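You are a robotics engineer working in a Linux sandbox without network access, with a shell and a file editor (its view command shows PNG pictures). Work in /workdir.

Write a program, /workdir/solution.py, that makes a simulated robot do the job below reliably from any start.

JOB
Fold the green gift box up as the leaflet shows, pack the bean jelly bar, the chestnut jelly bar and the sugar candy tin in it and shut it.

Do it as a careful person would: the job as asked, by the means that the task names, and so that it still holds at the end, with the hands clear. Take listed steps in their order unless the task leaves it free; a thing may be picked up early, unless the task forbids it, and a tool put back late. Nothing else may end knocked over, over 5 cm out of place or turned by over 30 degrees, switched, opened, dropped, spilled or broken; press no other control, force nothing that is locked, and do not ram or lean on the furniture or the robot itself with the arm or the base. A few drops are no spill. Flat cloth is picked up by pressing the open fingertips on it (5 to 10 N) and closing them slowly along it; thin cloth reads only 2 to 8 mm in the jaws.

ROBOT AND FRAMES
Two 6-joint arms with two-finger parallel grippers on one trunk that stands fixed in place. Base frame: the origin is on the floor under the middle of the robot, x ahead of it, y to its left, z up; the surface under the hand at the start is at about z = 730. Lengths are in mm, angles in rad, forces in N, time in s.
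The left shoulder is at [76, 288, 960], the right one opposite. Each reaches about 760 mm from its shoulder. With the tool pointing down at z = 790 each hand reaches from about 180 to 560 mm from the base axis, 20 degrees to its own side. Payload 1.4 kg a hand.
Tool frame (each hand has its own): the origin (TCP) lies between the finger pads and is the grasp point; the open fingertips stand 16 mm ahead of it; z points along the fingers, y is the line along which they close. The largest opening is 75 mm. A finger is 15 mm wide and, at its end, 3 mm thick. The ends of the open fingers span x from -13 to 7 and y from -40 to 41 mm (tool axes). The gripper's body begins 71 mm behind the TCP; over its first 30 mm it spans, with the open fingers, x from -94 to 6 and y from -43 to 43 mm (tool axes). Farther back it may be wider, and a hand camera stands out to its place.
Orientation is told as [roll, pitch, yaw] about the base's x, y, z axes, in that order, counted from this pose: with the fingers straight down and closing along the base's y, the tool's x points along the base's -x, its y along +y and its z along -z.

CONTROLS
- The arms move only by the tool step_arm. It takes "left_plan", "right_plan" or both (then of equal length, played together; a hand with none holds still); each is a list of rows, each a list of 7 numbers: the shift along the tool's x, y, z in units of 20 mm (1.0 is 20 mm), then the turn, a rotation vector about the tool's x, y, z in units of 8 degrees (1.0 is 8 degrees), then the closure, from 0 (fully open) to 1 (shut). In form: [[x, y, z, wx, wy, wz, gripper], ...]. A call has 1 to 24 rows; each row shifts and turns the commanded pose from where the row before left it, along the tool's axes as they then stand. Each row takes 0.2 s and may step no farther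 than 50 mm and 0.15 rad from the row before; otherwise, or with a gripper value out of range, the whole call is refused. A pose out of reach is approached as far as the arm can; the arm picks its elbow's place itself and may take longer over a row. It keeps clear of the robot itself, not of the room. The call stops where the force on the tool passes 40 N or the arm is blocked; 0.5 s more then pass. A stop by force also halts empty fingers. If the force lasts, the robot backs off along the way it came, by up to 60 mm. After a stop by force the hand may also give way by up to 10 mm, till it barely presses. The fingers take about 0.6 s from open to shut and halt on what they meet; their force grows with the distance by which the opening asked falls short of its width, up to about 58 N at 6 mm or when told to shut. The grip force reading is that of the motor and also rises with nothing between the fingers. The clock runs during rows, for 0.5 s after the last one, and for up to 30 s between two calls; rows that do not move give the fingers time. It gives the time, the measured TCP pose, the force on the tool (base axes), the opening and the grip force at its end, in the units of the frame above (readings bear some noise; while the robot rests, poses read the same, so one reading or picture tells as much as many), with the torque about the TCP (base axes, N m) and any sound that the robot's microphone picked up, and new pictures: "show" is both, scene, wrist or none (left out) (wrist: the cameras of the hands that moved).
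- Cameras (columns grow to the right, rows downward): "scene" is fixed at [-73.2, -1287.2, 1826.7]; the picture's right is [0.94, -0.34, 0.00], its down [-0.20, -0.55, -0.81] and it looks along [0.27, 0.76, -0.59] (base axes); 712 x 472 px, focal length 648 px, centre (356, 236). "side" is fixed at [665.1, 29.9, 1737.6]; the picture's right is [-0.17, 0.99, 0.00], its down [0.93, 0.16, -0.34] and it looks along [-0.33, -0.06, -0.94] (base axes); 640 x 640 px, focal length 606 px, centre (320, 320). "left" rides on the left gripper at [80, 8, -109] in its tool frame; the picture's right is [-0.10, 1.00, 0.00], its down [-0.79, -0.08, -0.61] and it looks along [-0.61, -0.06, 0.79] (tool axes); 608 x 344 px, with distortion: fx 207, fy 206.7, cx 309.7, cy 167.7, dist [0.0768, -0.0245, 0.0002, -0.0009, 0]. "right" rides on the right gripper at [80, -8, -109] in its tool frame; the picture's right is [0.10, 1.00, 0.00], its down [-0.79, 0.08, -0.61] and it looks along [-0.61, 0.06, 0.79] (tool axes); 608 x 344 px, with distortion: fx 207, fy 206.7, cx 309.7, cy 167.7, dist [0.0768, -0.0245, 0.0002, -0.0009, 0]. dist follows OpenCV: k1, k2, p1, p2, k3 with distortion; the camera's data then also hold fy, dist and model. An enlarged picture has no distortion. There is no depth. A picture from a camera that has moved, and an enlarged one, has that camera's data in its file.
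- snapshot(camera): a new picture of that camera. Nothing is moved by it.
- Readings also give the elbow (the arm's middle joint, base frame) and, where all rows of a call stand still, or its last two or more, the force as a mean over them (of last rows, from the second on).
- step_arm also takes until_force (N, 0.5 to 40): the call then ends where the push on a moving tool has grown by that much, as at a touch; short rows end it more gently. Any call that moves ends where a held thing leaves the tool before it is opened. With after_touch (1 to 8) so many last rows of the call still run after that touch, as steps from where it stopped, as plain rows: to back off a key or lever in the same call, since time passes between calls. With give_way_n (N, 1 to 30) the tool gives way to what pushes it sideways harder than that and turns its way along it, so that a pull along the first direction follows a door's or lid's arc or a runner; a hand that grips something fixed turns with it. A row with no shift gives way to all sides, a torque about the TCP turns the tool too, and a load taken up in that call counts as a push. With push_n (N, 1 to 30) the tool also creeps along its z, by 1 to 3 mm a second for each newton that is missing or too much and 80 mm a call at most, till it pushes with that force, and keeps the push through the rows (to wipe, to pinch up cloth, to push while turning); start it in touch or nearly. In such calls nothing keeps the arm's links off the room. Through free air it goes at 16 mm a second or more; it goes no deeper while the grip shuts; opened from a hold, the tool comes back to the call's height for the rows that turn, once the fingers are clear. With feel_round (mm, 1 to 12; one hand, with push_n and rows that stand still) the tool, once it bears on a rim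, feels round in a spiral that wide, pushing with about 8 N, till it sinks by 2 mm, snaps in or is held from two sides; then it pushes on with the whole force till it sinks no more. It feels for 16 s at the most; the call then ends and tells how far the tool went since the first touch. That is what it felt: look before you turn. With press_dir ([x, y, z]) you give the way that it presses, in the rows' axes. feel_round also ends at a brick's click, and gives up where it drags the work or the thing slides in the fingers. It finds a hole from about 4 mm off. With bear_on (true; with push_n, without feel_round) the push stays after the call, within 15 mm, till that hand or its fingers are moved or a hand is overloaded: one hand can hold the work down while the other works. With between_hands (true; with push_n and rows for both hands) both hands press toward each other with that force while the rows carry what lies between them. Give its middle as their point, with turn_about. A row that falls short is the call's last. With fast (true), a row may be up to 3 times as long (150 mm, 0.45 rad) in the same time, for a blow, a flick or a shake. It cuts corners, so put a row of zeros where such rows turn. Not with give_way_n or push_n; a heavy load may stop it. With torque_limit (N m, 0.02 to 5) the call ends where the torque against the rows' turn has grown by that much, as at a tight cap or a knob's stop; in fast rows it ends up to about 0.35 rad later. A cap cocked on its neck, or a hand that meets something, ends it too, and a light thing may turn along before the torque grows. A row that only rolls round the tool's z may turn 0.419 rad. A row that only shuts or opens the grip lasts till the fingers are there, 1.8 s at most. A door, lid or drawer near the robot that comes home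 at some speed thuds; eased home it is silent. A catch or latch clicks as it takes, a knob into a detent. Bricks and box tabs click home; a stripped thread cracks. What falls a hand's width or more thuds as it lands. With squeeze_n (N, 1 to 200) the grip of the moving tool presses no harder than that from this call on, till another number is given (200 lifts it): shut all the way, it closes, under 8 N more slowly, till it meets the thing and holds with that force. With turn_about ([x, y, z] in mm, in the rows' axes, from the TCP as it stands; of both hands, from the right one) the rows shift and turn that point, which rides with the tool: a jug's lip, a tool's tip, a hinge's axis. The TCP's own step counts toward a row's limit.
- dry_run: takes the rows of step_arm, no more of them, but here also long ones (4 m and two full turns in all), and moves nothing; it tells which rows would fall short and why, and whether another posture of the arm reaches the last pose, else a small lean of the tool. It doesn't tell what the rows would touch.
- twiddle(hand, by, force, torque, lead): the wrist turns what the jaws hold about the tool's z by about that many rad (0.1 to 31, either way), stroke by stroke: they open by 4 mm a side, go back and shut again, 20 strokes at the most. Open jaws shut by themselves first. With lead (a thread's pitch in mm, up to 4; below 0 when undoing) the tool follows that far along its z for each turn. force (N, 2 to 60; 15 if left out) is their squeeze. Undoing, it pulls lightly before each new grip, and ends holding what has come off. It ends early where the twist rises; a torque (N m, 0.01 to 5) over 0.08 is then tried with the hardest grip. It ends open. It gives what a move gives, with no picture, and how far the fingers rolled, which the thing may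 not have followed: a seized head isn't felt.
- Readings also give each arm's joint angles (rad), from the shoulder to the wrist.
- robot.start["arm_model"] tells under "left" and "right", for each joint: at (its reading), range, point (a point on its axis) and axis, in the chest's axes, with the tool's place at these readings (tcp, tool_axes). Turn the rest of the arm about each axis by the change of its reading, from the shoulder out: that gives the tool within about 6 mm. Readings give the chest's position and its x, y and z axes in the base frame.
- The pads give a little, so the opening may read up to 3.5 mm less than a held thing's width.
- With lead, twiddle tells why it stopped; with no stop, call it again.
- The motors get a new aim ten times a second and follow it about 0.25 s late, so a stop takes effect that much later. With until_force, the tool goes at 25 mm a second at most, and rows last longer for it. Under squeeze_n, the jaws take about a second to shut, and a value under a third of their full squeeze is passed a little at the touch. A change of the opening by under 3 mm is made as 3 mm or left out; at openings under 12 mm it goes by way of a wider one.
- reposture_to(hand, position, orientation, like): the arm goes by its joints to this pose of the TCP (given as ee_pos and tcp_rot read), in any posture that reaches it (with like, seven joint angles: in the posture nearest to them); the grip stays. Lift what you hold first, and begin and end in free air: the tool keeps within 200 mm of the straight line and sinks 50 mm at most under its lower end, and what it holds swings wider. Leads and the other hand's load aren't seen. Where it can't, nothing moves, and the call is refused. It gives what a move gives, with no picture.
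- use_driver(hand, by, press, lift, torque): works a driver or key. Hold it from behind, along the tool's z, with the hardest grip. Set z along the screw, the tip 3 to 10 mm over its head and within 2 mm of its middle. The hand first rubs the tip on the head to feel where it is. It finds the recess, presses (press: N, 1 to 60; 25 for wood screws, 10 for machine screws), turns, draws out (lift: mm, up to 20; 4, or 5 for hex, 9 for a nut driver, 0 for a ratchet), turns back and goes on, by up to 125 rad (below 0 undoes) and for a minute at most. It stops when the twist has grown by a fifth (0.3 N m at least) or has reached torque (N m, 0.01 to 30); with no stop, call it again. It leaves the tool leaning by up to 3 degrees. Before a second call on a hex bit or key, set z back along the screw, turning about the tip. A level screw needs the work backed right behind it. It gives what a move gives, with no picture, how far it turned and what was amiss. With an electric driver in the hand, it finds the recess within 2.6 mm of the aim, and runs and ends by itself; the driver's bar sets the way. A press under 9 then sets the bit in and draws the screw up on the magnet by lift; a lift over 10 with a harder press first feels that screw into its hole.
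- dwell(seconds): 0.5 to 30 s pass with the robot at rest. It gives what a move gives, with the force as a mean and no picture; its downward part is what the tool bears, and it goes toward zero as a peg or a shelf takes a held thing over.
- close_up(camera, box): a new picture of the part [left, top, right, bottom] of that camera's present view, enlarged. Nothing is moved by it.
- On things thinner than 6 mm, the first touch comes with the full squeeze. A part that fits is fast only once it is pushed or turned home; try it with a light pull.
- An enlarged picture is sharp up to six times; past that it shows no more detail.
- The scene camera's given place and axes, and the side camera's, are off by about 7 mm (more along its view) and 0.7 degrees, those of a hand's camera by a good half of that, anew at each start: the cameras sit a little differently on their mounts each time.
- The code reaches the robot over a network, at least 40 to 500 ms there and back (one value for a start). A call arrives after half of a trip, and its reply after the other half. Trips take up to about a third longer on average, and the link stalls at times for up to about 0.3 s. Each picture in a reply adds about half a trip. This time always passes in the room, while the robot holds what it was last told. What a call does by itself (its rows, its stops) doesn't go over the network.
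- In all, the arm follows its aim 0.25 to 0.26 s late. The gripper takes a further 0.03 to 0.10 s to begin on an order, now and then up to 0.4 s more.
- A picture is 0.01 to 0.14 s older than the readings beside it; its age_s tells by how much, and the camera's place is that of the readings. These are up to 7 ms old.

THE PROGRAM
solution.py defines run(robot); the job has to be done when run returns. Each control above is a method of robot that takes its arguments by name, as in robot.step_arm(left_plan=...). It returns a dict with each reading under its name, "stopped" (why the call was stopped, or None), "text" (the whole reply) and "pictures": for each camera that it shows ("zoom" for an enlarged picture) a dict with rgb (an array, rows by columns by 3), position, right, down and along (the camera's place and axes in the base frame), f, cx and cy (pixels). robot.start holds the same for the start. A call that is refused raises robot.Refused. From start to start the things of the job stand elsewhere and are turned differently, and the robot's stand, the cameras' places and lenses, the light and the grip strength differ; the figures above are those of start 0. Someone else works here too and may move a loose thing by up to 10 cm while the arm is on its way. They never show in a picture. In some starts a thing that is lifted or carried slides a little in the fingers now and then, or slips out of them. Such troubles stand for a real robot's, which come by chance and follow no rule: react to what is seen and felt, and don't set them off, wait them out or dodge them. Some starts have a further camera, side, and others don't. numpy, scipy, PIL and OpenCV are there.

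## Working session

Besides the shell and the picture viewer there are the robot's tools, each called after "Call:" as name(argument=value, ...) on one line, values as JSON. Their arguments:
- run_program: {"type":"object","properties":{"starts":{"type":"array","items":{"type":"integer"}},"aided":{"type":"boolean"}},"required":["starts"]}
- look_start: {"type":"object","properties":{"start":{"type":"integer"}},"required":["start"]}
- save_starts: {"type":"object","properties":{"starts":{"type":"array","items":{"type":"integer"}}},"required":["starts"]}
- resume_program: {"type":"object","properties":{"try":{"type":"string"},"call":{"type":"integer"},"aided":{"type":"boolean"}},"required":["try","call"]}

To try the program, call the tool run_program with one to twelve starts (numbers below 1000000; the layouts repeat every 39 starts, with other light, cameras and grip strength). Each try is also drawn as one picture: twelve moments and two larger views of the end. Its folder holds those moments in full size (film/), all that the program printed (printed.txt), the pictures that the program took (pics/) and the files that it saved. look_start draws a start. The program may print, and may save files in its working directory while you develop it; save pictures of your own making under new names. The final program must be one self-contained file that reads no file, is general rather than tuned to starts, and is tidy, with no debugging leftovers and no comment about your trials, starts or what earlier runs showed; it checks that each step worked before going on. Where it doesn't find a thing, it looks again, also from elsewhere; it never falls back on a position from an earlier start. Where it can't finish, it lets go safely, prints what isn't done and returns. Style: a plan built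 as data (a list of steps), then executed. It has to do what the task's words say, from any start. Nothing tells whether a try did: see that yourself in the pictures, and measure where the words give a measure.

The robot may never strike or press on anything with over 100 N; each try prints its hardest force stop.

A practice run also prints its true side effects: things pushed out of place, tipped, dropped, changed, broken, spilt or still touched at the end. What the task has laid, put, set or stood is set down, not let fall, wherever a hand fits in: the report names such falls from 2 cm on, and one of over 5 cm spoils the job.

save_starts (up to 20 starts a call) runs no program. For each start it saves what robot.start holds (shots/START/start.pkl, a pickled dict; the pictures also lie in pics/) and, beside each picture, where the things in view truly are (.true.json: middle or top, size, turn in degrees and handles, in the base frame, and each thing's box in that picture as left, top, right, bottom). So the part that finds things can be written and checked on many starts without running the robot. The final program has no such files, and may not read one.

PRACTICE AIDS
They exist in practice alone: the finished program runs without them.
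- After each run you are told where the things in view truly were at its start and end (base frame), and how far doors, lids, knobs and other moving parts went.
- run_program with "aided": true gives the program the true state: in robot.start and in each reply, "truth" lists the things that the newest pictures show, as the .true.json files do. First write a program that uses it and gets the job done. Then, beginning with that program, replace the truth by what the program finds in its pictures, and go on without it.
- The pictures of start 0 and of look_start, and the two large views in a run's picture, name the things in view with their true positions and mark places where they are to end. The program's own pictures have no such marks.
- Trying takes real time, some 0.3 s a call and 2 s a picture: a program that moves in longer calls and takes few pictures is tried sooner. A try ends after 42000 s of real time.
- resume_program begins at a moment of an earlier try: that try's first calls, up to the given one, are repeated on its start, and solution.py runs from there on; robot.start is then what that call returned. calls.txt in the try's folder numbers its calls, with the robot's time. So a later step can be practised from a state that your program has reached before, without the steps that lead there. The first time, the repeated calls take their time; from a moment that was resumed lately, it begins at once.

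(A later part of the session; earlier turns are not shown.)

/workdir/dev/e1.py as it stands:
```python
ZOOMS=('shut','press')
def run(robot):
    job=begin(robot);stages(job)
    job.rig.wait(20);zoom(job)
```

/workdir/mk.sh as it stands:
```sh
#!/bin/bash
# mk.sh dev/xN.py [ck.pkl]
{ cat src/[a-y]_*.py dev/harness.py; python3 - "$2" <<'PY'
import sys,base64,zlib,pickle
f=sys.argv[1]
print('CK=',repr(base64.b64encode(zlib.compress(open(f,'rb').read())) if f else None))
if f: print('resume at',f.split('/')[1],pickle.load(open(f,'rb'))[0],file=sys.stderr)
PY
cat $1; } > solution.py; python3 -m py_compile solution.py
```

Call:
run_program(starts=[20,21,22,23])

```text
start 20: the program ran to its end; ended at 1081 s after 482 calls; force stops 0; side effects: none; picture: runs/083_start20/film.png
truly, at the start (base frame, mm): green gift box middle [459.0, -96.0, 731.0], turned -71.0 degrees; bean jelly bar middle [498.0, 146.0, 739.0], turned 116.0 degrees; green gift box inside top [460.0, -95.0, 733.0], turned -71.0 degrees; chestnut jelly bar middle [412.0, 231.0, 739.0], turned 1.0 degrees; sugar candy tin middle [383.0, -316.0, 739.0], turned 37.0 degrees; green gift box inner wall middle [339.0, -138.0, 731.0], turned to 0.0 degrees (shut 90.0, open 0.0); green gift box wall top middle [361.0, -130.0, 731.0], turned to -0.0 degrees (shut 90.0, open 0.0); green gift box front wall middle [383.0, -122.0, 731.0], turned to -0.0 degrees (shut 90.0, open 0.0); green gift box left front ear middle [348.0, -27.0, 731.0], turned to -0.0 degrees (shut 90.0, open 0.0); green gift box right front ear middle [416.0, -219.0, 731.0], turned to -0.0 degrees (shut 90.0, open 0.0); green gift box left side middle [425.0, 1.0, 731.0], turned to 0.0 degrees (shut 90.0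, open 0.0); green gift box right side middle [493.0, -192.0, 731.0], turned to 0.0 degrees (shut 90.0, open 0.0); green gift box back wall middle [534.0, -69.0, 731.0], turned to -0.0 degrees (shut 90.0, open 0.0); green gift box left back ear middle [499.0, 27.0, 731.0], turned to 0.0 degrees (shut 90.0, open 0.0); green gift box right back ear middle [567.0, -165.0, 731.0], turned to 0.0 degrees (shut 90.0, open 0.0); green gift box lid middle [604.0, -44.0, 731.0], turned to -0.0 degrees (shut 90.0, open 0.0)
truly, at the end (base frame, mm): green gift box middle [426.0, 96.0, 731.0], turned 166.0 degrees; bean jelly bar middle [443.0, 360.0, 739.0], turned -179.0 degrees; green gift box inside top [426.0, 94.0, 733.0], turned 166.0 degrees; chestnut jelly bar middle [338.0, 335.0, 739.0], turned 1.0 degrees; sugar candy tin middle [303.0, 405.0, 739.0], turned 33.0 degrees; green gift box right front ear middle [386.0, 164.0, 752.0], turned to 89.5 degrees (shut 90.0, open 0.0); green gift box wall top middle [440.0, 150.0, 772.0], turned to 91.4 degrees (shut 90.0, open 0.0); green gift box front wall middle [441.0, 154.0, 752.0], turned to 89.3 degrees (shut 90.0, open 0.0); green gift box right side middle [347.0, 116.0, 752.0], turned to 89.7 degrees (shut 90.0, open 0.0); green gift box inner wall middle [439.0, 147.0, 752.0], turned to 87.6 degrees (shut 90.0, open 0.0); green gift box lid flap middle [371.0, -121.0, 739.0], turned to 0.3 degrees (shut 90.0, open 0.0); green gift box left front ear middle [495.0, 136.0, 752.0], turned to 89.5 degrees (shut 90.0, open 0.0); green gift box right back ear middle [355.0, 54.0, 752.0], turned to 82.8 degrees (shut 90.0, open 0.0); green gift box left lid wing middle [472.0, -77.0, 747.0], turned to 48.6 degrees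 (shut 90.0, open 0.0); green gift box lid middle [388.0, -53.0, 736.0], turned to -0.0 degrees (shut 90.0, open 0.0); green gift box right lid wing middle [299.0, -33.0, 739.0], turned to 14.9 degrees (shut 90.0, open 0.0)
truly, parts that move: green gift box inner wall turns from 90 (shut) to 0 (open) degrees: 0 at the start, 0 to 109.7 on the way, 87.6 at the end; green gift box wall top turns from 90 (shut) to 0 (open) degrees: -0 at the start, -0 to 96.9 on the way, 91.4 at the end; green gift box front wall turns from 90 (shut) to 0 (open) degrees: -0 at the start, -0 to 90.6 on the way, 89.3 at the end; green gift box left front ear turns from 90 (shut) to 0 (open) degrees: -0 at the start, -17.7 to 153.5 on the way, 89.5 at the end; green gift box right front ear turns from 90 (shut) to 0 (open) degrees: -0 at the start, -29.8 to 149.1 on the way, 89.5 at the end; green gift box left side turns from 90 (shut) to 0 (open) degrees: 0 at the start, -0.1 to 142.2 on the way, 89.2 at the end; green gift box right side turns from 90 (shut) to 0 (open) degrees: 0 at the start, 0 to 146.8 on the way, 89.7 at the end; green gift box back wall turns from 90 (shut) to 0 (open) degrees: -0 at the start, -0 to 17.7 on the way, 2.4 at the end
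Not done: could not fold the left lid wing, nor do what follows.

start 21: the program ran to its end; ended at 1336 s after 555 calls; force stops 0; side effects: none; picture: runs/083_start21/film.png
truly, at the start (base frame, mm): green gift box middle [399.0, -13.0, 731.0], turned -107.0 degrees; bean jelly bar middle [371.0, 216.0, 739.0], turned 82.0 degrees; green gift box inside top [400.0, -14.0, 733.0], turned -107.0 degrees; chestnut jelly bar middle [456.0, 165.0, 739.0], turned 92.0 degrees; sugar candy tin middle [224.0, -105.0, 739.0], turned -75.0 degrees; green gift box right front ear middle [291.0, -86.0, 731.0], turned to -0.0 degrees (shut 90.0, open 0.0); green gift box right side middle [368.0, -111.0, 731.0], turned to 0.0 degrees (shut 90.0, open 0.0); green gift box left front ear middle [351.0, 108.0, 731.0], turned to -0.0 degrees (shut 90.0, open 0.0); green gift box front wall middle [322.0, 11.0, 731.0], turned to -0.0 degrees (shut 90.0, open 0.0); green gift box wall top middle [300.0, 18.0, 731.0], turned to -0.0 degrees (shut 90.0, open 0.0); green gift box inner wall middle [277.0, 25.0, 731.0], turned to 0.0 degrees (shut 90.0, open 0.0); green gift box left side middle [429.0, 85.0, 731.0], turned to 0.0 degrees (shut 90.0, open 0.0); green gift box right back ear middle [444.0, -134.0, 731.0], turned to 0.0 degrees (shut 90.0, open 0.0); green gift box back wall middle [475.0, -37.0, 731.0], turned to -0.0 degrees (shut 90.0, open 0.0); green gift box left back ear middle [504.0, 61.0, 731.0], turned to 0.0 degrees (shut 90.0, open 0.0); green gift box right lid wing middle [521.0, -147.0, 731.0], turned to 0.0 degrees (shut 90.0, open 0.0)
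truly, at the end (base frame, mm): green gift box middle [418.0, 90.0, 731.0], turned -178.0 degrees; bean jelly bar middle [445.0, 68.0, 742.0], turned 1.0 degrees; green gift box inside top [418.0, 88.0, 733.0], turned -178.0 degrees; chestnut jelly bar middle [446.0, 108.0, 742.0], turned -179.0 degrees; sugar candy tin middle [378.0, 84.0, 742.0], turned -121.0 degrees; green gift box wall top middle [416.0, 146.0, 773.0], turned to 89.2 degrees (shut 90.0, open 0.0); green gift box right front ear middle [360.0, 144.0, 752.0], turned to 89.5 degrees (shut 90.0, open 0.0); green gift box front wall middle [416.0, 149.0, 752.0], turned to 89.3 degrees (shut 90.0, open 0.0); green gift box lid flap middle [417.0, 138.0, 756.0], turned to 86.3 degrees (shut 90.0, open 0.0); green gift box inner wall middle [416.0, 142.0, 752.0], turned to 89.9 degrees (shut 90.0, open 0.0); green gift box left front ear middle [472.0, 147.0, 751.0], turned to 89.5 degrees (shut 90.0, open 0.0); green gift box right lid wing middle [341.0, 83.0, 758.0], turned to 90.7 degrees (shut 90.0, open 0.0); green gift box right side middle [336.0, 88.0, 752.0], turned to 89.6 degrees (shut 90.0, open 0.0); green gift box lid middle [418.0, 83.0, 772.0], turned to 93.0 degrees (shut 90.0, open 0.0); green gift box left lid wing middle [494.0, 87.0, 758.0], turned to 94.2 degrees (shut 90.0, open 0.0); green gift box left side middle [499.0, 92.0, 752.0], turned to 91.2 degrees (shut 90.0, open 0.0)
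truly, parts that move: green gift box right front ear turns from 90 (shut) to 0 (open) degrees: -0 at the start, -24 to 147 on the way, 89.5 at the end; green gift box right side turns from 90 (shut) to 0 (open) degrees: 0 at the start, 0 to 144.4 on the way, 89.6 at the end; green gift box left front ear turns from 90 (shut) to 0 (open) degrees: -0 at the start, -17.3 to 149.1 on the way, 89.5 at the end; green gift box front wall turns from 90 (shut) to 0 (open) degrees: -0 at the start, -0 to 90.6 on the way, 89.3 at the end; green gift box wall top turns from 90 (shut) to 0 (open) degrees: -0 at the start, -0 to 96.4 on the way, 89.2 at the end; green gift box inner wall turns from 90 (shut) to 0 (open) degrees: 0 at the start, 0 to 110 on the way, 89.9 at the end; green gift box left side turns from 90 (shut) to 0 (open) degrees: 0 at the start, 0 to 142 on the way, 91.2 at the end; green gift box right back ear turns from 90 (shut) to 0 (open) degrees: 0 at the start, -23.9 to 161.4 on the way, 89.3 at the end
The box is folded, packed and shut.

start 22: the program ran to its end; ended at 1171 s after 534 calls; force stops 0; side effects: none; picture: runs/083_start22/film.png
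truly, at the start (base frame, mm): green gift box middle [313.0, -114.0, 731.0], turned -110.0 degrees; bean jelly bar middle [408.0, 239.0, 739.0], turned 66.0 degrees; green gift box inside top [315.0, -115.0, 733.0], turned -110.0 degrees; chestnut jelly bar middle [461.0, 117.0, 739.0], turned -116.0 degrees; sugar candy tin middle [359.0, -373.0, 739.0], turned -170.0 degrees; green gift box right back ear middle [353.0, -237.0, 731.0], turned to 0.0 degrees (shut 90.0, open 0.0); green gift box right side middle [278.0, -210.0, 731.0], turned to 0.0 degrees (shut 90.0, open 0.0); green gift box back wall middle [388.0, -141.0, 731.0], turned to -0.0 degrees (shut 90.0, open 0.0); green gift box right lid wing middle [429.0, -254.0, 731.0], turned to 0.0 degrees (shut 90.0, open 0.0); green gift box lid middle [458.0, -167.0, 731.0], turned to -0.0 degrees (shut 90.0, open 0.0); green gift box right front ear middle [202.0, -182.0, 731.0], turned to -0.0 degrees (shut 90.0, open 0.0); green gift box front wall middle [238.0, -87.0, 731.0], turned to -0.0 degrees (shut 90.0, open 0.0); green gift box left front ear middle [272.0, 10.0, 731.0], turned to -0.0 degrees (shut 90.0, open 0.0); green gift box wall top middle [216.0, -79.0, 731.0], turned to -0.0 degrees (shut 90.0, open 0.0); green gift box left side middle [348.0, -18.0, 731.0], turned to 0.0 degrees (shut 90.0, open 0.0); green gift box left back ear middle [422.0, -45.0, 731.0], turned to 0.0 degrees (shut 90.0, open 0.0)
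truly, at the end (base frame, mm): green gift box middle [424.0, 103.0, 731.0], turned 168.0 degrees; bean jelly bar middle [445.0, 75.0, 742.0], turned -12.0 degrees; green gift box inside top [423.0, 101.0, 733.0], turned 168.0 degrees; green gift box right front ear middle [381.0, 169.0, 752.0], turned to 89.5 degrees (shut 90.0, open 0.0); green gift box wall top middle [435.0, 158.0, 773.0], turned to 89.8 degrees (shut 90.0, open 0.0); green gift box front wall middle [436.0, 161.0, 752.0], turned to 89.3 degrees (shut 90.0, open 0.0); green gift box lid flap middle [434.0, 150.0, 756.0], turned to 86.2 degrees (shut 90.0, open 0.0); green gift box inner wall middle [435.0, 154.0, 752.0], turned to 89.2 degrees (shut 90.0, open 0.0); green gift box right lid wing middle [348.0, 114.0, 758.0], turned to 91.6 degrees (shut 90.0, open 0.0); green gift box right side middle [344.0, 120.0, 752.0], turned to 89.8 degrees (shut 90.0, open 0.0); green gift box lid middle [422.0, 96.0, 772.0], turned to 93.1 degrees (shut 90.0, open 0.0); green gift box left front ear middle [490.0, 146.0, 752.0], turned to 89.5 degrees (shut 90.0, open 0.0); green gift box right back ear middle [355.0, 60.0, 752.0], turned to 89.3 degrees (shut 90.0, open 0.0); green gift box back wall middle [411.0, 44.0, 752.0], turned to 86.9 degrees (shut 90.0, open 0.0); green gift box left lid wing middle [497.0, 83.0, 758.0], turned to 95.2 degrees (shut 90.0, open 0.0); green gift box left side middle [504.0, 86.0, 752.0], turned to 89.3 degrees (shut 90.0, open 0.0)
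truly, parts that move: green gift box right back ear turns from 90 (shut) to 0 (open) degrees: 0 at the start, -21.6 to 157 on the way, 89.3 at the end; green gift box right side turns from 90 (shut) to 0 (open) degrees: 0 at the start, 0 to 143.6 on the way, 89.8 at the end; green gift box back wall turns from 90 (shut) to 0 (open) degrees: -0 at the start, -1.8 to 90.6 on the way, 86.9 at the end; green gift box right lid wing turns from 90 (shut) to 0 (open) degrees: 0 at the start, 0 to 154.1 on the way, 91.6 at the end; green gift box lid turns from 90 (shut) to 0 (open) degrees: -0 at the start, -2.5 to 93.1 on the way, 93.1 at the end; green gift box right front ear turns from 90 (shut) to 0 (open) degrees: -0 at the start, -21.6 to 146.7 on the way, 89.5 at the end; green gift box front wall turns from 90 (shut) to 0 (open) degrees: -0 at the start, -0 to 91 on the way, 89.3 at the end; green gift box left front ear turns from 90 (shut) to 0 (open) degrees: -0 at the start, -6.4 to 150.5 on the way, 89.5 at the end
The box is folded, packed and shut.

start 23: the program ran to its end; ended at 438 s after 209 calls; force stops 0; side effects: none; picture: runs/083_start23/film.png
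truly, at the start (base frame, mm): green gift box middle [405.0, -96.0, 731.0], turned -124.0 degrees; bean jelly bar middle [250.0, 150.0, 739.0], turned 165.0 degrees; green gift box inside top [406.0, -97.0, 733.0], turned -124.0 degrees; chestnut jelly bar middle [449.0, 250.0, 739.0], turned 46.0 degrees; sugar candy tin middle [320.0, -335.0, 739.0], turned 47.0 degrees; green gift box right side middle [349.0, -181.0, 731.0], turned to 0.0 degrees (shut 90.0, open 0.0); green gift box left front ear middle [394.0, 34.0, 731.0], turned to -0.0 degrees (shut 90.0, open 0.0); green gift box right back ear middle [415.0, -224.0, 731.0], turned to 0.0 degrees (shut 90.0, open 0.0); green gift box right front ear middle [281.0, -136.0, 731.0], turned to -0.0 degrees (shut 90.0, open 0.0); green gift box inner wall middle [299.0, -25.0, 731.0], turned to 0.0 degrees (shut 90.0, open 0.0); green gift box wall top middle [319.0, -38.0, 731.0], turned to -0.0 degrees (shut 90.0, open 0.0); green gift box front wall middle [339.0, -52.0, 731.0], turned to -0.0 degrees (shut 90.0, open 0.0); green gift box back wall middle [472.0, -140.0, 731.0], turned to -0.0 degrees (shut 90.0, open 0.0); green gift box right lid wing middle [485.0, -259.0, 731.0], turned to 0.0 degrees (shut 90.0, open 0.0); green gift box left side middle [462.0, -11.0, 731.0], turned to 0.0 degrees (shut 90.0, open 0.0); green gift box lid middle [534.0, -181.0, 731.0], turned to -0.0 degrees (shut 90.0, open 0.0)
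truly, at the end (base frame, mm): green gift box middle [405.0, 89.0, 732.0], turned -165.0 degrees; bean jelly bar middle [322.0, 325.0, 739.0], turned 180.0 degrees; green gift box inside top [406.0, 87.0, 733.0], turned -165.0 degrees; chestnut jelly bar middle [447.0, 356.0, 739.0], turned 0.0 degrees; sugar candy tin middle [324.0, 397.0, 739.0], turned 36.0 degrees; green gift box inner wall middle [373.0, 212.0, 732.0], turned to 0.0 degrees (shut 90.0, open 0.0); green gift box wall top middle [379.0, 189.0, 732.0], turned to -0.0 degrees (shut 90.0, open 0.0); green gift box front wall middle [385.0, 166.0, 732.0], turned to 0.3 degrees (shut 90.0, open 0.0); green gift box left front ear middle [482.0, 194.0, 738.0], turned to 0.1 degrees (shut 90.0, open 0.0); green gift box right front ear middle [286.0, 142.0, 732.0], turned to 0.0 degrees (shut 90.0, open 0.0); green gift box lid flap middle [463.0, -128.0, 732.0], turned to 0.0 degrees (shut 90.0, open 0.0); green gift box right lid wing middle [357.0, -86.0, 732.0], turned to 0.4 degrees (shut 90.0, open 0.0); green gift box left side middle [503.0, 115.0, 738.0], turned to 17.6 degrees (shut 90.0, open 0.0); green gift box right side middle [307.0, 63.0, 732.0], turned to 0.0 degrees (shut 90.0, open 0.0); green gift box lid middle [445.0, -60.0, 731.0], turned to 0.0 degrees (shut 90.0, open 0.0); green gift box right back ear middle [327.0, -13.0, 732.0], turned to 0.1 degrees (shut 90.0, open 0.0)
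truly, parts that move: green gift box right side turns from 90 (shut) to 0 (open) degrees: 0 at the start, -0.1 to 4.3 on the way, 0 at the end; green gift box left front ear turns from 90 (shut) to 0 (open) degrees: -0 at the start, -0 to 0.1 on the way, 0.1 at the end; green gift box right back ear turns from 90 (shut) to 0 (open) degrees: 0 at the start, 0 to 0.1 on the way, 0.1 at the end; green gift box right front ear turns from 90 (shut) to 0 (open) degrees: -0 at the start, -0 to -0 on the way, 0 at the end; green gift box inner wall turns from 90 (shut) to 0 (open) degrees: 0 at the start, 0 to 0 on the way, 0 at the end; green gift box wall top turns from 90 (shut) to 0 (open) degrees: -0 at the start, -0 to -0 on the way, -0 at the end; green gift box front wall turns from 90 (shut) to 0 (open) degrees: -0 at the start, -0 to 0.7 on the way, 0.3 at the end; green gift box back wall turns from 90 (shut) to 0 (open) degrees: -0 at the start, -0 to 4.9 on the way, -0 at the end
Not done: could not fold the left side, nor do what follows.
```

View /workdir/runs/083_start23/film.png

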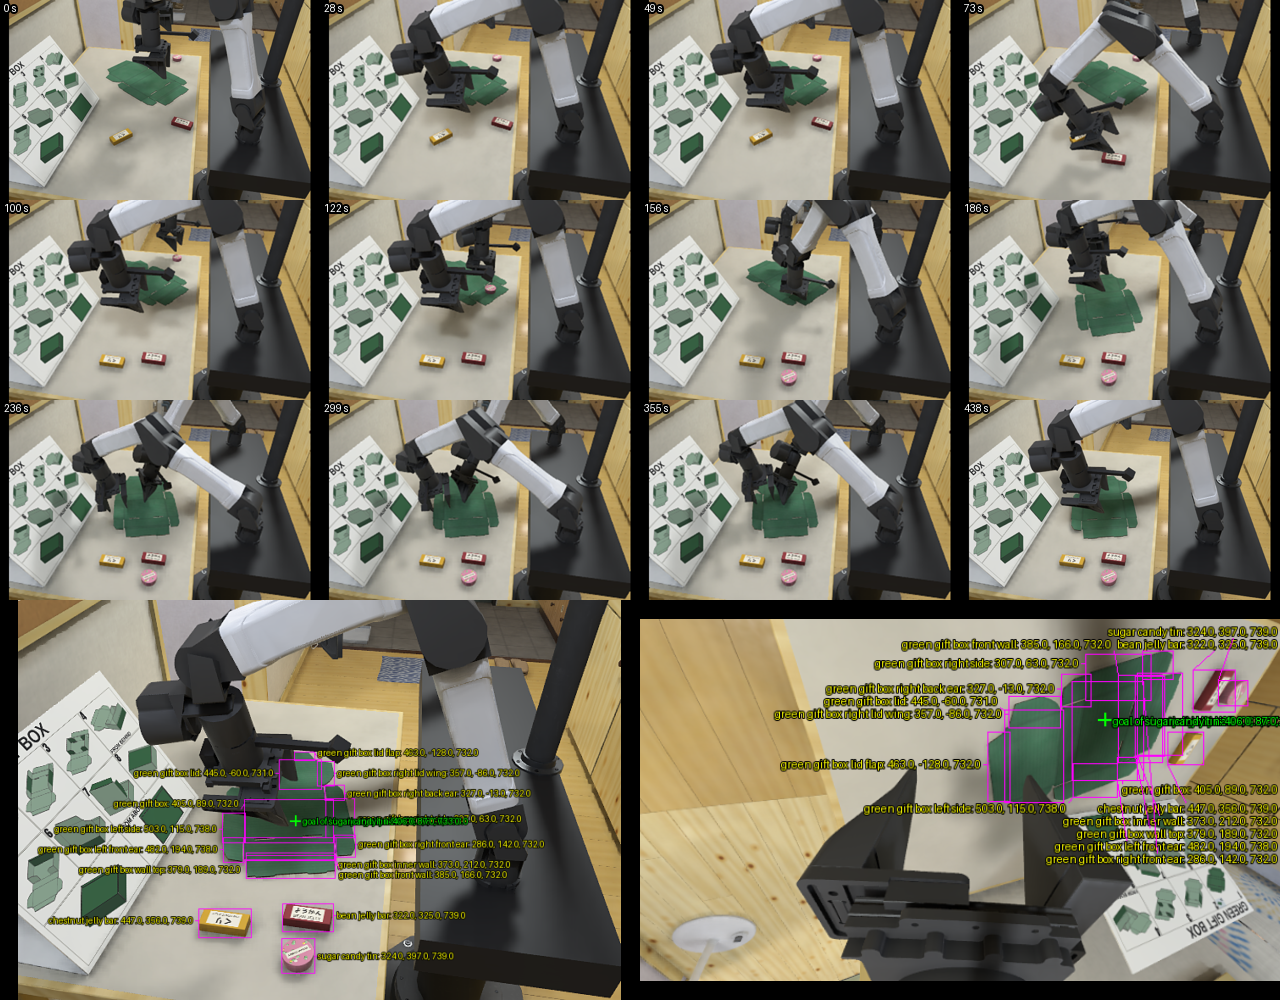

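```bash
cd /workdir && ls runs/083_start23 runs/083_start23/pics | head -80; cut -c1-200 runs/083_start23/calls.txt | tail -110; cat runs/083_start23/printed.txt | tail
```

```text
runs/083_start23:
calls.txt
film
film.png
pics
printed.txt
solution.py

runs/083_start23/pics:
000_left.json
000_left.png
000_right.json
000_right.png
000_scene.json
000_scene.png
000_side.json
000_side.png
005_left.json
005_left.png
006_right.json
006_right.png
010_left.json
010_left.png
011_right.json
011_right.png
014_left.json
014_left.png
016_left.json
016_left.png
019_left.json
019_left.png
021_left.json
021_left.png
026_right.json
026_right.png
029_right.json
029_right.png
031_right.json
031_right.png
034_right.json
034_right.png
043_left.json
043_left.png
052_left.json
052_left.png
056_left.json
056_left.png
066_left.json
066_left.png
072_right.json
072_right.png
083_right.json
083_right.png
089_left.json
089_left.png
099_left.json
099_left.png
111_left.json
111_left.png
112_right.json
112_right.png
123_left.json
123_left.png
124_right.json
124_right.png
134_left.json
134_left.png
135_right.json
135_right.png
149_left.json
149_left.png
150_right.json
150_right.png
165_left.json
165_left.png
166_right.json
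166_right.png
181_left.json
181_left.png
182_right.json
100 187.0 s dry_run
101 190.2 s step_arm
102 191.7 s step_arm
103 193.5 s step_arm
104 194.8 s step_arm
105 196.6 s step_arm
106 196.7 s dry_run
107 199.9 s step_arm
108 199.9 s snapshot
109 200.0 s snapshot
110 200.9 s dry_run
111 201.0 s dry_run
112 205.9 s step_arm
113 208.5 s step_arm
114 211.1 s step_arm
115 214.9 s step_arm
116 218.4 s step_arm
117 222.4 s step_arm
118 225.0 s step_arm
119 225.1 s dry_run
120 230.0 s step_arm
121 230.1 s snapshot
122 230.2 s snapshot
123 231.4 s dry_run
124 231.5 s dry_run
125 235.7 s step_arm
126 238.2 s step_arm
127 240.4 s step_arm
128 242.8 s step_arm
129 244.8 s step_arm
130 246.6 s step_arm
131 249.8 s step_arm
132 252.4 s step_arm
133 252.4 s dry_run
134 256.6 s step_arm
135 256.7 s snapshot
136 256.8 s snapshot
137 259.2 s dry_run
138 259.3 s dry_run
139 263.5 s step_arm
140 266.1 s step_arm
141 268.2 s step_arm
142 270.4 s step_arm
143 273.0 s step_arm
144 281.6 s dwell
145 284.6 s step_arm
146 287.1 s step_arm
147 287.2 s dry_run
148 291.4 s step_arm
149 291.4 s snapshot
150 291.6 s snapshot
151 294.2 s dry_run
152 294.3 s dry_run
153 298.7 s step_arm
154 301.3 s step_arm
155 303.4 s step_arm
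156 305.6 s step_arm
157 308.4 s step_arm
158 317.0 s dwell
159 320.0 s step_arm
160 322.5 s step_arm
161 322.6 s dry_run
162 326.8 s step_arm
163 326.9 s snapshot
164 326.9 s snapshot
165 329.1 s dry_run
166 329.2 s dry_run
167 333.4 s step_arm
168 335.9 s step_arm
169 338.1 s step_arm
170 340.3 s step_arm
171 343.1 s step_arm
172 351.7 s dwell
173 354.6 s step_arm
174 357.2 s step_arm
175 357.3 s dry_run
176 361.4 s step_arm
177 361.5 s snapshot
178 361.6 s snapshot
179 363.6 s dry_run
180 363.7 s dry_run
181 367.9 s step_arm
182 370.4 s step_arm
183 372.6 s step_arm
184 374.8 s step_arm
185 377.6 s step_arm
186 386.1 s dwell
187 389.1 s step_arm
188 391.7 s step_arm
189 391.7 s dry_run
190 395.9 s step_arm
191 396.0 s snapshot
192 396.1 s snapshot
193 398.0 s dry_run
194 398.1 s dry_run
195 402.3 s step_arm
196 404.8 s step_arm
197 407.0 s step_arm
198 409.2 s step_arm
199 412.0 s step_arm
200 420.5 s dwell
201 423.5 s step_arm
202 426.1 s step_arm
203 426.1 s dry_run
204 430.3 s step_arm
205 430.4 s snapshot
206 430.5 s snapshot
207 433.9 s step_arm
208 434.0 s dry_run
209 437.6 s step_arm
Not done: could not fold the left side, nor do what follows.
```

```bash
cd /workdir && cp -r src tmp/src_083 && ./mk.sh dev/e1.py
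```

```text
(no output)
```

Call:
run_program(starts=[23,20], aided=true)

```text
start 23: the program ran to its end; ended at 436 s after 200 calls; force stops 0; side effects: none; picture: runs/084_start23/film.png
truly, at the start (base frame, mm): green gift box middle [405.0, -96.0, 731.0], turned -124.0 degrees; bean jelly bar middle [250.0, 150.0, 739.0], turned 165.0 degrees; green gift box inside top [406.0, -97.0, 733.0], turned -124.0 degrees; chestnut jelly bar middle [449.0, 250.0, 739.0], turned 46.0 degrees; sugar candy tin middle [320.0, -335.0, 739.0], turned 47.0 degrees; green gift box right side middle [349.0, -181.0, 731.0], turned to 0.0 degrees (shut 90.0, open 0.0); green gift box left front ear middle [394.0, 34.0, 731.0], turned to -0.0 degrees (shut 90.0, open 0.0); green gift box right back ear middle [415.0, -224.0, 731.0], turned to 0.0 degrees (shut 90.0, open 0.0); green gift box right front ear middle [281.0, -136.0, 731.0], turned to -0.0 degrees (shut 90.0, open 0.0); green gift box inner wall middle [299.0, -25.0, 731.0], turned to 0.0 degrees (shut 90.0, open 0.0); green gift box wall top middle [319.0, -38.0, 731.0], turned to -0.0 degrees (shut 90.0, open 0.0); green gift box front wall middle [339.0, -52.0, 731.0], turned to -0.0 degrees (shut 90.0, open 0.0); green gift box back wall middle [472.0, -140.0, 731.0], turned to -0.0 degrees (shut 90.0, open 0.0); green gift box right lid wing middle [485.0, -259.0, 731.0], turned to 0.0 degrees (shut 90.0, open 0.0); green gift box left side middle [462.0, -11.0, 731.0], turned to 0.0 degrees (shut 90.0, open 0.0); green gift box lid middle [534.0, -181.0, 731.0], turned to -0.0 degrees (shut 90.0, open 0.0)
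truly, at the end (base frame, mm): green gift box middle [401.0, 76.0, 732.0], turned -165.0 degrees; bean jelly bar middle [327.0, 326.0, 739.0], turned 180.0 degrees; green gift box inside top [402.0, 75.0, 733.0], turned -165.0 degrees; chestnut jelly bar middle [451.0, 357.0, 739.0], turned 0.0 degrees; sugar candy tin middle [328.0, 397.0, 739.0], turned 48.0 degrees; green gift box front wall middle [380.0, 153.0, 732.0], turned to 0.4 degrees (shut 90.0, open 0.0); green gift box back wall middle [422.0, -1.0, 732.0], turned to -0.0 degrees (shut 90.0, open 0.0); green gift box wall top middle [374.0, 176.0, 732.0], turned to -0.0 degrees (shut 90.0, open 0.0); green gift box inner wall middle [367.0, 199.0, 732.0], turned to -0.0 degrees (shut 90.0, open 0.0); green gift box lid middle [442.0, -72.0, 731.0], turned to 0.0 degrees (shut 90.0, open 0.0); green gift box right back ear middle [324.0, -27.0, 732.0], turned to 0.0 degrees (shut 90.0, open 0.0); green gift box left front ear middle [477.0, 182.0, 738.0], turned to 0.2 degrees (shut 90.0, open 0.0); green gift box right lid wing middle [354.0, -99.0, 732.0], turned to 0.0 degrees (shut 90.0, open 0.0); green gift box right front ear middle [281.0, 128.0, 732.0], turned to 0.2 degrees (shut 90.0, open 0.0); green gift box left back ear middle [520.0, 27.0, 738.0], turned to 0.1 degrees (shut 90.0, open 0.0); green gift box left lid wing middle [532.0, -50.0, 732.0], turned to 1.4 degrees (shut 90.0, open 0.0)
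truly, parts that move: green gift box right side turns from 90 (shut) to 0 (open) degrees: 0 at the start, -0.4 to 4.3 on the way, 0.3 at the end; green gift box left front ear turns from 90 (shut) to 0 (open) degrees: -0 at the start, -0 to 0.2 on the way, 0.2 at the end; green gift box right back ear turns from 90 (shut) to 0 (open) degrees: 0 at the start, -0.1 to 0 on the way, 0 at the end; green gift box right front ear turns from 90 (shut) to 0 (open) degrees: -0 at the start, -0.2 to 0.2 on the way, 0.2 at the end; green gift box inner wall turns from 90 (shut) to 0 (open) degrees: 0 at the start, 0 to 0 on the way, -0 at the end; green gift box wall top turns from 90 (shut) to 0 (open) degrees: -0 at the start, -0 to -0 on the way, -0 at the end; green gift box front wall turns from 90 (shut) to 0 (open) degrees: -0 at the start, -0 to 0.5 on the way, 0.4 at the end; green gift box back wall turns from 90 (shut) to 0 (open) degrees: -0 at the start, -0 to 5.1 on the way, -0 at the end
FAILED fold the left side

start 20: the program ran to its end; ended at 1242 s after 554 calls; force stops 0; side effects: none; picture: runs/084_start20/film.png
truly, at the start (base frame, mm): green gift box middle [459.0, -96.0, 731.0], turned -71.0 degrees; bean jelly bar middle [498.0, 146.0, 739.0], turned 116.0 degrees; green gift box inside top [460.0, -95.0, 733.0], turned -71.0 degrees; chestnut jelly bar middle [412.0, 231.0, 739.0], turned 1.0 degrees; sugar candy tin middle [383.0, -316.0, 739.0], turned 37.0 degrees; green gift box inner wall middle [339.0, -138.0, 731.0], turned to 0.0 degrees (shut 90.0, open 0.0); green gift box wall top middle [361.0, -130.0, 731.0], turned to -0.0 degrees (shut 90.0, open 0.0); green gift box front wall middle [383.0,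 -122.0, 731.0], turned to -0.0 degrees (shut 90.0, open 0.0); green gift box left front ear middle [348.0, -27.0, 731.0], turned to -0.0 degrees (shut 90.0, open 0.0); green gift box right front ear middle [416.0, -219.0, 731.0], turned to -0.0 degrees (shut 90.0, open 0.0); green gift box left side middle [425.0, 1.0, 731.0], turned to 0.0 degrees (shut 90.0, open 0.0); green gift box right side middle [493.0, -192.0, 731.0], turned to 0.0 degrees (shut 90.0, open 0.0); green gift box back wall middle [534.0, -69.0, 731.0], turned to -0.0 degrees (shut 90.0, open 0.0); green gift box left back ear middle [499.0, 27.0, 731.0], turned to 0.0 degrees (shut 90.0, open 0.0); green gift box right back ear middle [567.0, -165.0, 731.0], turned to 0.0 degrees (shut 90.0, open 0.0); green gift box lid middle [604.0, -44.0, 731.0], turned to -0.0 degrees (shut 90.0, open 0.0)
truly, at the end (base frame, mm): green gift box middle [417.0, 108.0, 731.0], turned 168.0 degrees; bean jelly bar middle [438.0, 80.0, 742.0], turned 168.0 degrees; green gift box inside top [417.0, 107.0, 733.0], turned 168.0 degrees; chestnut jelly bar middle [447.0, 120.0, 742.0], turned -12.0 degrees; green gift box wall top middle [428.0, 163.0, 773.0], turned to 89.3 degrees (shut 90.0, open 0.0); green gift box lid middle [416.0, 101.0, 772.0], turned to 93.1 degrees (shut 90.0, open 0.0); green gift box lid flap middle [427.0, 155.0, 756.0], turned to 86.2 degrees (shut 90.0, open 0.0); green gift box right front ear middle [373.0, 174.0, 752.0], turned to 89.5 degrees (shut 90.0, open 0.0); green gift box inner wall middle [428.0, 159.0, 752.0], turned to 89.7 degrees (shut 90.0, open 0.0); green gift box front wall middle [429.0, 166.0, 752.0], turned to 89.2 degrees (shut 90.0, open 0.0); green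 gift box right lid wing middle [342.0, 119.0, 758.0], turned to 96.2 degrees (shut 90.0, open 0.0); green gift box right side middle [337.0, 125.0, 752.0], turned to 89.1 degrees (shut 90.0, open 0.0); green gift box left back ear middle [463.0, 42.0, 752.0], turned to 89.3 degrees (shut 90.0, open 0.0); green gift box back wall middle [405.0, 49.0, 752.0], turned to 86.9 degrees (shut 90.0, open 0.0); green gift box left front ear middle [483.0, 152.0, 752.0], turned to 89.5 degrees (shut 90.0, open 0.0); green gift box right back ear middle [349.0, 65.0, 752.0], turned to 89.3 degrees (shut 90.0, open 0.0)
truly, parts that move: green gift box inner wall turns from 90 (shut) to 0 (open) degrees: 0 at the start, 0 to 109.7 on the way, 89.7 at the end; green gift box wall top turns from 90 (shut) to 0 (open) degrees: -0 at the start, -0.1 to 97.5 on the way, 89.3 at the end; green gift box front wall turns from 90 (shut) to 0 (open) degrees: -0 at the start, -0 to 90.6 on the way, 89.2 at the end; green gift box left front ear turns from 90 (shut) to 0 (open) degrees: -0 at the start, -13.6 to 148.7 on the way, 89.5 at the end; green gift box right front ear turns from 90 (shut) to 0 (open) degrees: -0 at the start, -27.8 to 145.6 on the way, 89.5 at the end; green gift box left side turns from 90 (shut) to 0 (open) degrees: 0 at the start, -0.1 to 140.8 on the way, 89.1 at the end; green gift box right side turns from 90 (shut) to 0 (open) degrees: 0 at the start, 0 to 145.8 on the way, 89.1 at the end; green gift box back wall turns from 90 (shut) to 0 (open) degrees: -0 at the start, -0.2 to 91 on the way, 86.9 at the end
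```

```bash
cd /workdir && sed -n '/loosen the left side/,$p' runs/084_start23/log.txt | cut -c1-220 | head -70; grep -n "table\|look" runs/084_start23/log.txt | head; ls runs/084_start23/*.jpg
```

```text
> loosen the left side @84 t183
      . 86 l at [-17. 105.  -4.] aim [-12. 107.   3.] f[  0.   0. -14.] F[ 1.  1. 13.] g0
      . 87 r at [  16. -118.    7.] aim [  12. -123.   -0.] f[ 0.  7. -3.] F[ 2. -6.  6.] g64 | l at [-15. 102.  -4.] aim [-12. 107.   3.] f[  0.  -4. -14.] F[-0.  1. 14.] g0
      . 89 r at [ 11. -19. 131.] aim [ 12. -62. 147.] f[ 0.  6. -4.] F[ 4. -9. -1.] g63 | l at [-15. 102.  -4.] aim [-12. 107.   3.] f[  0.  -3. -14.] F[-0.  2. 14.] g0
      . 90 r at [  12. -136.   59.] aim [  12. -135.   59.] f[0. 0. 0.] F[-2.  4. -1.] g63 | l at [-16. 105.  -4.] aim [-12. 107.   3.] f[  0.   0. -14.] F[-1. -2. 12.] g0
      . 91 l at [-12. 107.  18.] aim [-12. 107.  17.] f[0. 0. 0.] F[ 1.  2. -1.] g0
  look 94 580/9 [379.  70.] -75 d[-20.  -3.]0 t0 LS8
> fold the left side @94 t213
      . 96 r at [24. -6.  1.] aim [25. -0.  3.] f[  0.   0. -14.] F[ 0. -0. 16.] g0
      . 97 l at [-27. 125.  -1.] aim [-25. 128.   3.] f[ 0.  0. -2.] F[-1. -1.  2.] g64 | r at [24. -7.  1.] aim [25. -0.  3.] f[  0.   0. -14.] F[-1. -0. 14.] g0
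      . 98 l at [-27. 113.  13.] aim [-25. 117.  14.] f[-0. -4.  1.] F[ 0.  4. -3.] g64 | r at [25. -5.  2.] aim [25. -0.  3.] f[  0.   2. -14.] F[ 0. -2. 14.] g0
      . 99 l at [-27. 108.  22.] aim [-25. 109.  26.] f[-0. -3.  1.] F[ 0.  5. -2.] g64 | r at [25. -6.  1.] aim [25. -0.  3.] f[  0.   2. -14.] F[-0. -2. 14.] g0
      . 100 l at [-27. 106.  24.] aim [-25. 107.  27.] f[-0. -3.  1.] F[ 0.  5. -1.] g64 | r at [25. -6.  1.] aim [25. -0.  3.] f[  0.   2. -14.] F[-1. -2. 13.] g0
      . 101 l at [-25. 129.  56.] aim [-25. 130.  56.] f[0. 0. 0.] F[-0. -2. -1.] g64 | r at [23. -7.  0.] aim [25. -0.  3.] f[  0.   0. -14.] F[-0.  0. 15.] g0
      . 102 r at [24. -1. 18.] aim [25. -0. 17.] f[0. 0. 0.] F[ 1. -0. -2.] g0
  look 105 568/20 [380.  70.] -74 d[-18.  -3.]1 t0 LS46 LFE-9(0) LBE-9(0)
> fold the left side @105 t239
      . 107 r at [24. -7. -0.] aim [25. -0.  3.] f[  0.   0. -14.] F[ 0. -0. 17.] g0
      . 108 l at [-25. 113.  16.] aim [-25. 114.  17.] f[0. 0. 0.] F[ 1.  2. -0.] g66 | r at [24. -7. -0.] aim [25. -0.  3.] f[  0.   0. -14.] F[-0.  0. 14.] g0
      . 109 l at [-30.  68.  25.] aim [-25.  96.  26.] f[-0. -3.  1.] F[ 3.  4. -1.] g66 | r at [26. -5.  0.] aim [25. -0.  3.] f[  0.   2. -14.] F[ 1. -3. 13.] g0
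      . 110 l at [-30.  46.  13.] aim [-25.  60.  19.] f[ 0. -1. -2.] F[0. 2. 0.] g66 | r at [24. -7. -0.] aim [25. -0.  3.] f[  0.   1. -14.] F[ 1. -1. 14.] g0
      . 112 l at [-25. 101.  55.] aim [-25. 102.  56.] f[0. 0. 0.] F[ 1.  1. -1.] g66 | r at [24. -7. -0.] aim [25. -0.  3.] f[  0.   0. -14.] F[-0.  1. 15.] g0
      . 113 r at [23. -0. 18.] aim [25. -0. 17.] f[0. 0. 0.] F[-0.  2. -2.] g0
  look 116 559/26 [380.  71.] -74 d[-19.  -2.]1 t0 LS47 LFE-9(0) LBE-9(0)
> fold the left side @116 t274
      . 118 r at [24. -6. -0.] aim [25. -0.  3.] f[  0.   0. -14.] F[-0. -0. 15.] g0
      . 119 l at [-26. 111.  16.] aim [-25. 113.  18.] f[0. 0. 0.] F[ 1.  1. -1.] g66 | r at [24. -6. -0.] aim [25. -0.  3.] f[  0.   0. -14.] F[-0. -0. 15.] g0
      . 120 l at [-30.  65.  25.] aim [-25.  96.  26.] f[-0. -3.  1.] F[ 3.  6. -2.] g66 | r at [25. -5.  0.] aim [25. -0.  3.] f[  0.   2. -14.] F[ 1. -5. 15.] g0
      . 121 l at [-30.  47.  12.] aim [-25.  59.  18.] f[ 0. -1. -2.] F[ 1.  0. -0.] g66 | r at [23. -7. -0.] aim [25. -0.  3.] f[  0.   1. -14.] F[ 0. -0. 14.] g0
      . 123 l at [-25. 102.  55.] aim [-25. 102.  56.] f[0. 0. 0.] F[ 0. -0. -1.] g66 | r at [23. -7. -0.] aim [25. -0.  3.] f[  0.   0. -14.] F[-1.  0. 14.] g0
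      . 124 r at [22. -0. 18.] aim [25. -0. 17.] f[0. 0. 0.] F[ 1.  1. -1.] g0
  look 127 558/30 [381.  73.] -74 d[-19.  -2.]1 t0 LS47 LFE-9(0) LBE-9(0)
> fold the left side @127 t309
      . 129 r at [24. -7. -0.] aim [25. -0.  3.] f[  0.   0. -14.] F[-1. -0. 14.] g0
      . 130 l at [-26. 112.  16.] aim [-25. 113.  18.] f[0. 0. 0.] F[ 1.  2. -1.] g66 | r at [24. -7. -0.] aim [25. -0.  3.] f[  0.   0. -14.] F[ 0. -1. 15.] g0
      . 131 l at [-30.  67.  25.] aim [-25.  96.  26.] f[-0. -3.  1.] F[ 2.  2. -1.] g66 | r at [26. -4.  1.] aim [25. -0.  3.] f[  0.   2. -14.] F[ 1. -3. 13.] g0
      . 132 l at [-30.  46.  13.] aim [-25.  59.  19.] f[ 0. -1. -2.] F[ 1.  1. -1.] g66 | r at [23. -7.  0.] aim [25. -0.  3.] f[  0.   1. -14.] F[ 1. -0. 12.] g0
      . 134 l at [-25. 102.  56.] aim [-25. 102.  56.] f[0. 0. 0.] F[ 1. -1. -1.] g66 | r at [23. -7. -0.] aim [25. -0.  3.] f[  0.   0. -14.] F[ 0.  1. 14.] g0
      . 135 r at [23.  0. 17.] aim [25. -0. 17.] f[0. 0. 0.] F[ 1. -0. -2.] g0
  look 138 550/36 [382.  73.] -74 d[-18.  -2.]1 t0 LS49 LFE-9(0) LBE-9(0)
> fold the left side @138 t344
      . 140 r at [24. -7. -0.] aim [25. -0.  3.] f[  0.   0. -14.] F[-0. -0. 13.] g0
      . 141 l at [-26. 111.  17.] aim [-25. 112.  19.] f[0. 0. 0.] F[1. 2. 0.] g64 | r at [24. -7. -0.] aim [25. -0.  3.] f[  0.   0. -14.] F[ 0.  0. 14.] g0
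      . 142 l at [-31.  62.  25.] aim [-25.  94.  27.] f[-0. -4.  1.] F[-0. -1.  0.] g64 | r at [25. -5.  0.] aim [25. -0.  3.] f[  0.   2. -14.] F[-0. -1. 13.] g0
      . 143 l at [-29.  47.  11.] aim [-25.  58.  17.] f[ 0. -1. -1.] F[ 1.  1. -0.] g64 | r at [24. -6. -0.] aim [25. -0.  3.] f[  0.   1. -14.] F[ 0.  0. 14.] g0
      . 145 l at [-23. 101.  55.] aim [-25. 102.  56.] f[0. 0. 0.] F[-1. -2. -2.] g64 | r at [23. -7. -0.] aim [25. -0.  3.] f[  0.   0. -14.] F[-1. -1. 14.] g0
      . 146 r at [22. -1. 18.] aim [25. -0. 17.] f[0. 0. 0.] F[-1.  1. -2.] g0
  look 149 555/30 [382.  73.] -74 d[-19.  -3.]1 t0 LS47 LFE-9(0) LBE-9(0)
> fold the left side @149 t378
      . 151 r at [22. -7. -0.] aim [25. -0.  3.] f[  0.   0. -14.] F[-0.  0. 14.] g0
      . 152 l at [-26. 110.  16.] aim [-25. 113.  18.] f[0. 0. 0.] F[ 1.  2. -0.] g64 | r at [23. -7. -0.] aim [25. -0.  3.] f[  0.   0. -14.] F[ 1.  0. 15.] g0
      . 153 l at [-29.  66.  25.] aim [-25.  96.  26.] f[-0. -3.  1.] F[-0.  1. -1.] g64 | r at [24. -4.  1.] aim [25. -0.  3.] f[  0.   2. -14.] F[-1. -2. 13.] g0
      . 154 l at [-28.  46.  13.] aim [-25.  59.  18.] f[ 0. -1. -2.] F[ 0.  1. -1.] g64 | r at [23. -6. -0.] aim [25. -0.  3.] f[  0.   1. -14.] F[ 0. -0. 14.] g0
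      . 156 l at [-24. 101.  54.] aim [-25. 102.  56.] f[0. 0. 0.] F[-0.  0. -1.] g64 | r at [22. -6. -0.] aim [25. -0.  3.] f[  0.   0. -14.] F[ 0. -0. 14.] g0
      . 157 r at [21. -1. 17.] aim [25. -0. 17.] f[0. 0. 0.] F[ 1. -1. -1.] g0
  look 160 558/28 [383.  74.] -74 d[-18.  -2.]1 t0 LS48 LFE-9(0) LBE-9(0)
FAILED fold the left side
END @160 t413
  zoom 162 ([401.0, 76.0, 732.0], -75.0, 0) 
  zoom 164 ([401.0, 76.0, 732.0], -75.0, 0) 
5:  table 174.0 -402.0 leaflet (array([580., 260.]), -4) box [385. -99.] -33 stations [array([377.2,  76. ]), array([418.,  92.]), array([418.,  92.])] [array([229., 147.]), array([428., 245.]), array([ 300., -340.])]
47:  look 76 525/4 [374.  46.] -67 d[-19.  -4.]1 t0 
53:  look 84 554/5 [380.  69.] -74 d[-19.  -3.]0 t0 
60:  look 94 580/9 [379.  70.] -75 d[-20.  -3.]0 t0 LS8
69:  look 105 568/20 [380.  70.] -74 d[-18.  -3.]1 t0 LS46 LFE-9(0) LBE-9(0)
77:  look 116 559/26 [380.  71.] -74 d[-19.  -2.]1 t0 LS47 LFE-9(0) LBE-9(0)
85:  look 127 558/30 [381.  73.] -74 d[-19.  -2.]1 t0 LS47 LFE-9(0) LBE-9(0)
93:  look 138 550/36 [382.  73.] -74 d[-18.  -2.]1 t0 LS49 LFE-9(0) LBE-9(0)
101:  look 149 555/30 [382.  73.] -74 d[-19.  -3.]1 t0 LS47 LFE-9(0) LBE-9(0)
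109:  look 160 558/28 [383.  74.] -74 d[-18.  -2.]1 t0 LS48 LFE-9(0) LBE-9(0)
runs/084_start23/look_029.jpg
runs/084_start23/look_036.jpg
runs/084_start23/look_038.jpg
runs/084_start23/look_045.jpg
runs/084_start23/look_048.jpg
runs/084_start23/look_056.jpg
runs/084_start23/look_059.jpg
runs/084_start23/look_067.jpg
runs/084_start23/look_076.jpg
runs/084_start23/look_084.jpg
runs/084_start23/look_094.jpg
runs/084_start23/look_105.jpg
runs/084_start23/look_116.jpg
runs/084_start23/look_127.jpg
runs/084_start23/look_138.jpg
runs/084_start23/look_149.jpg
runs/084_start23/look_160.jpg
runs/084_start23/look_162.jpg
runs/084_start23/look_164.jpg
```

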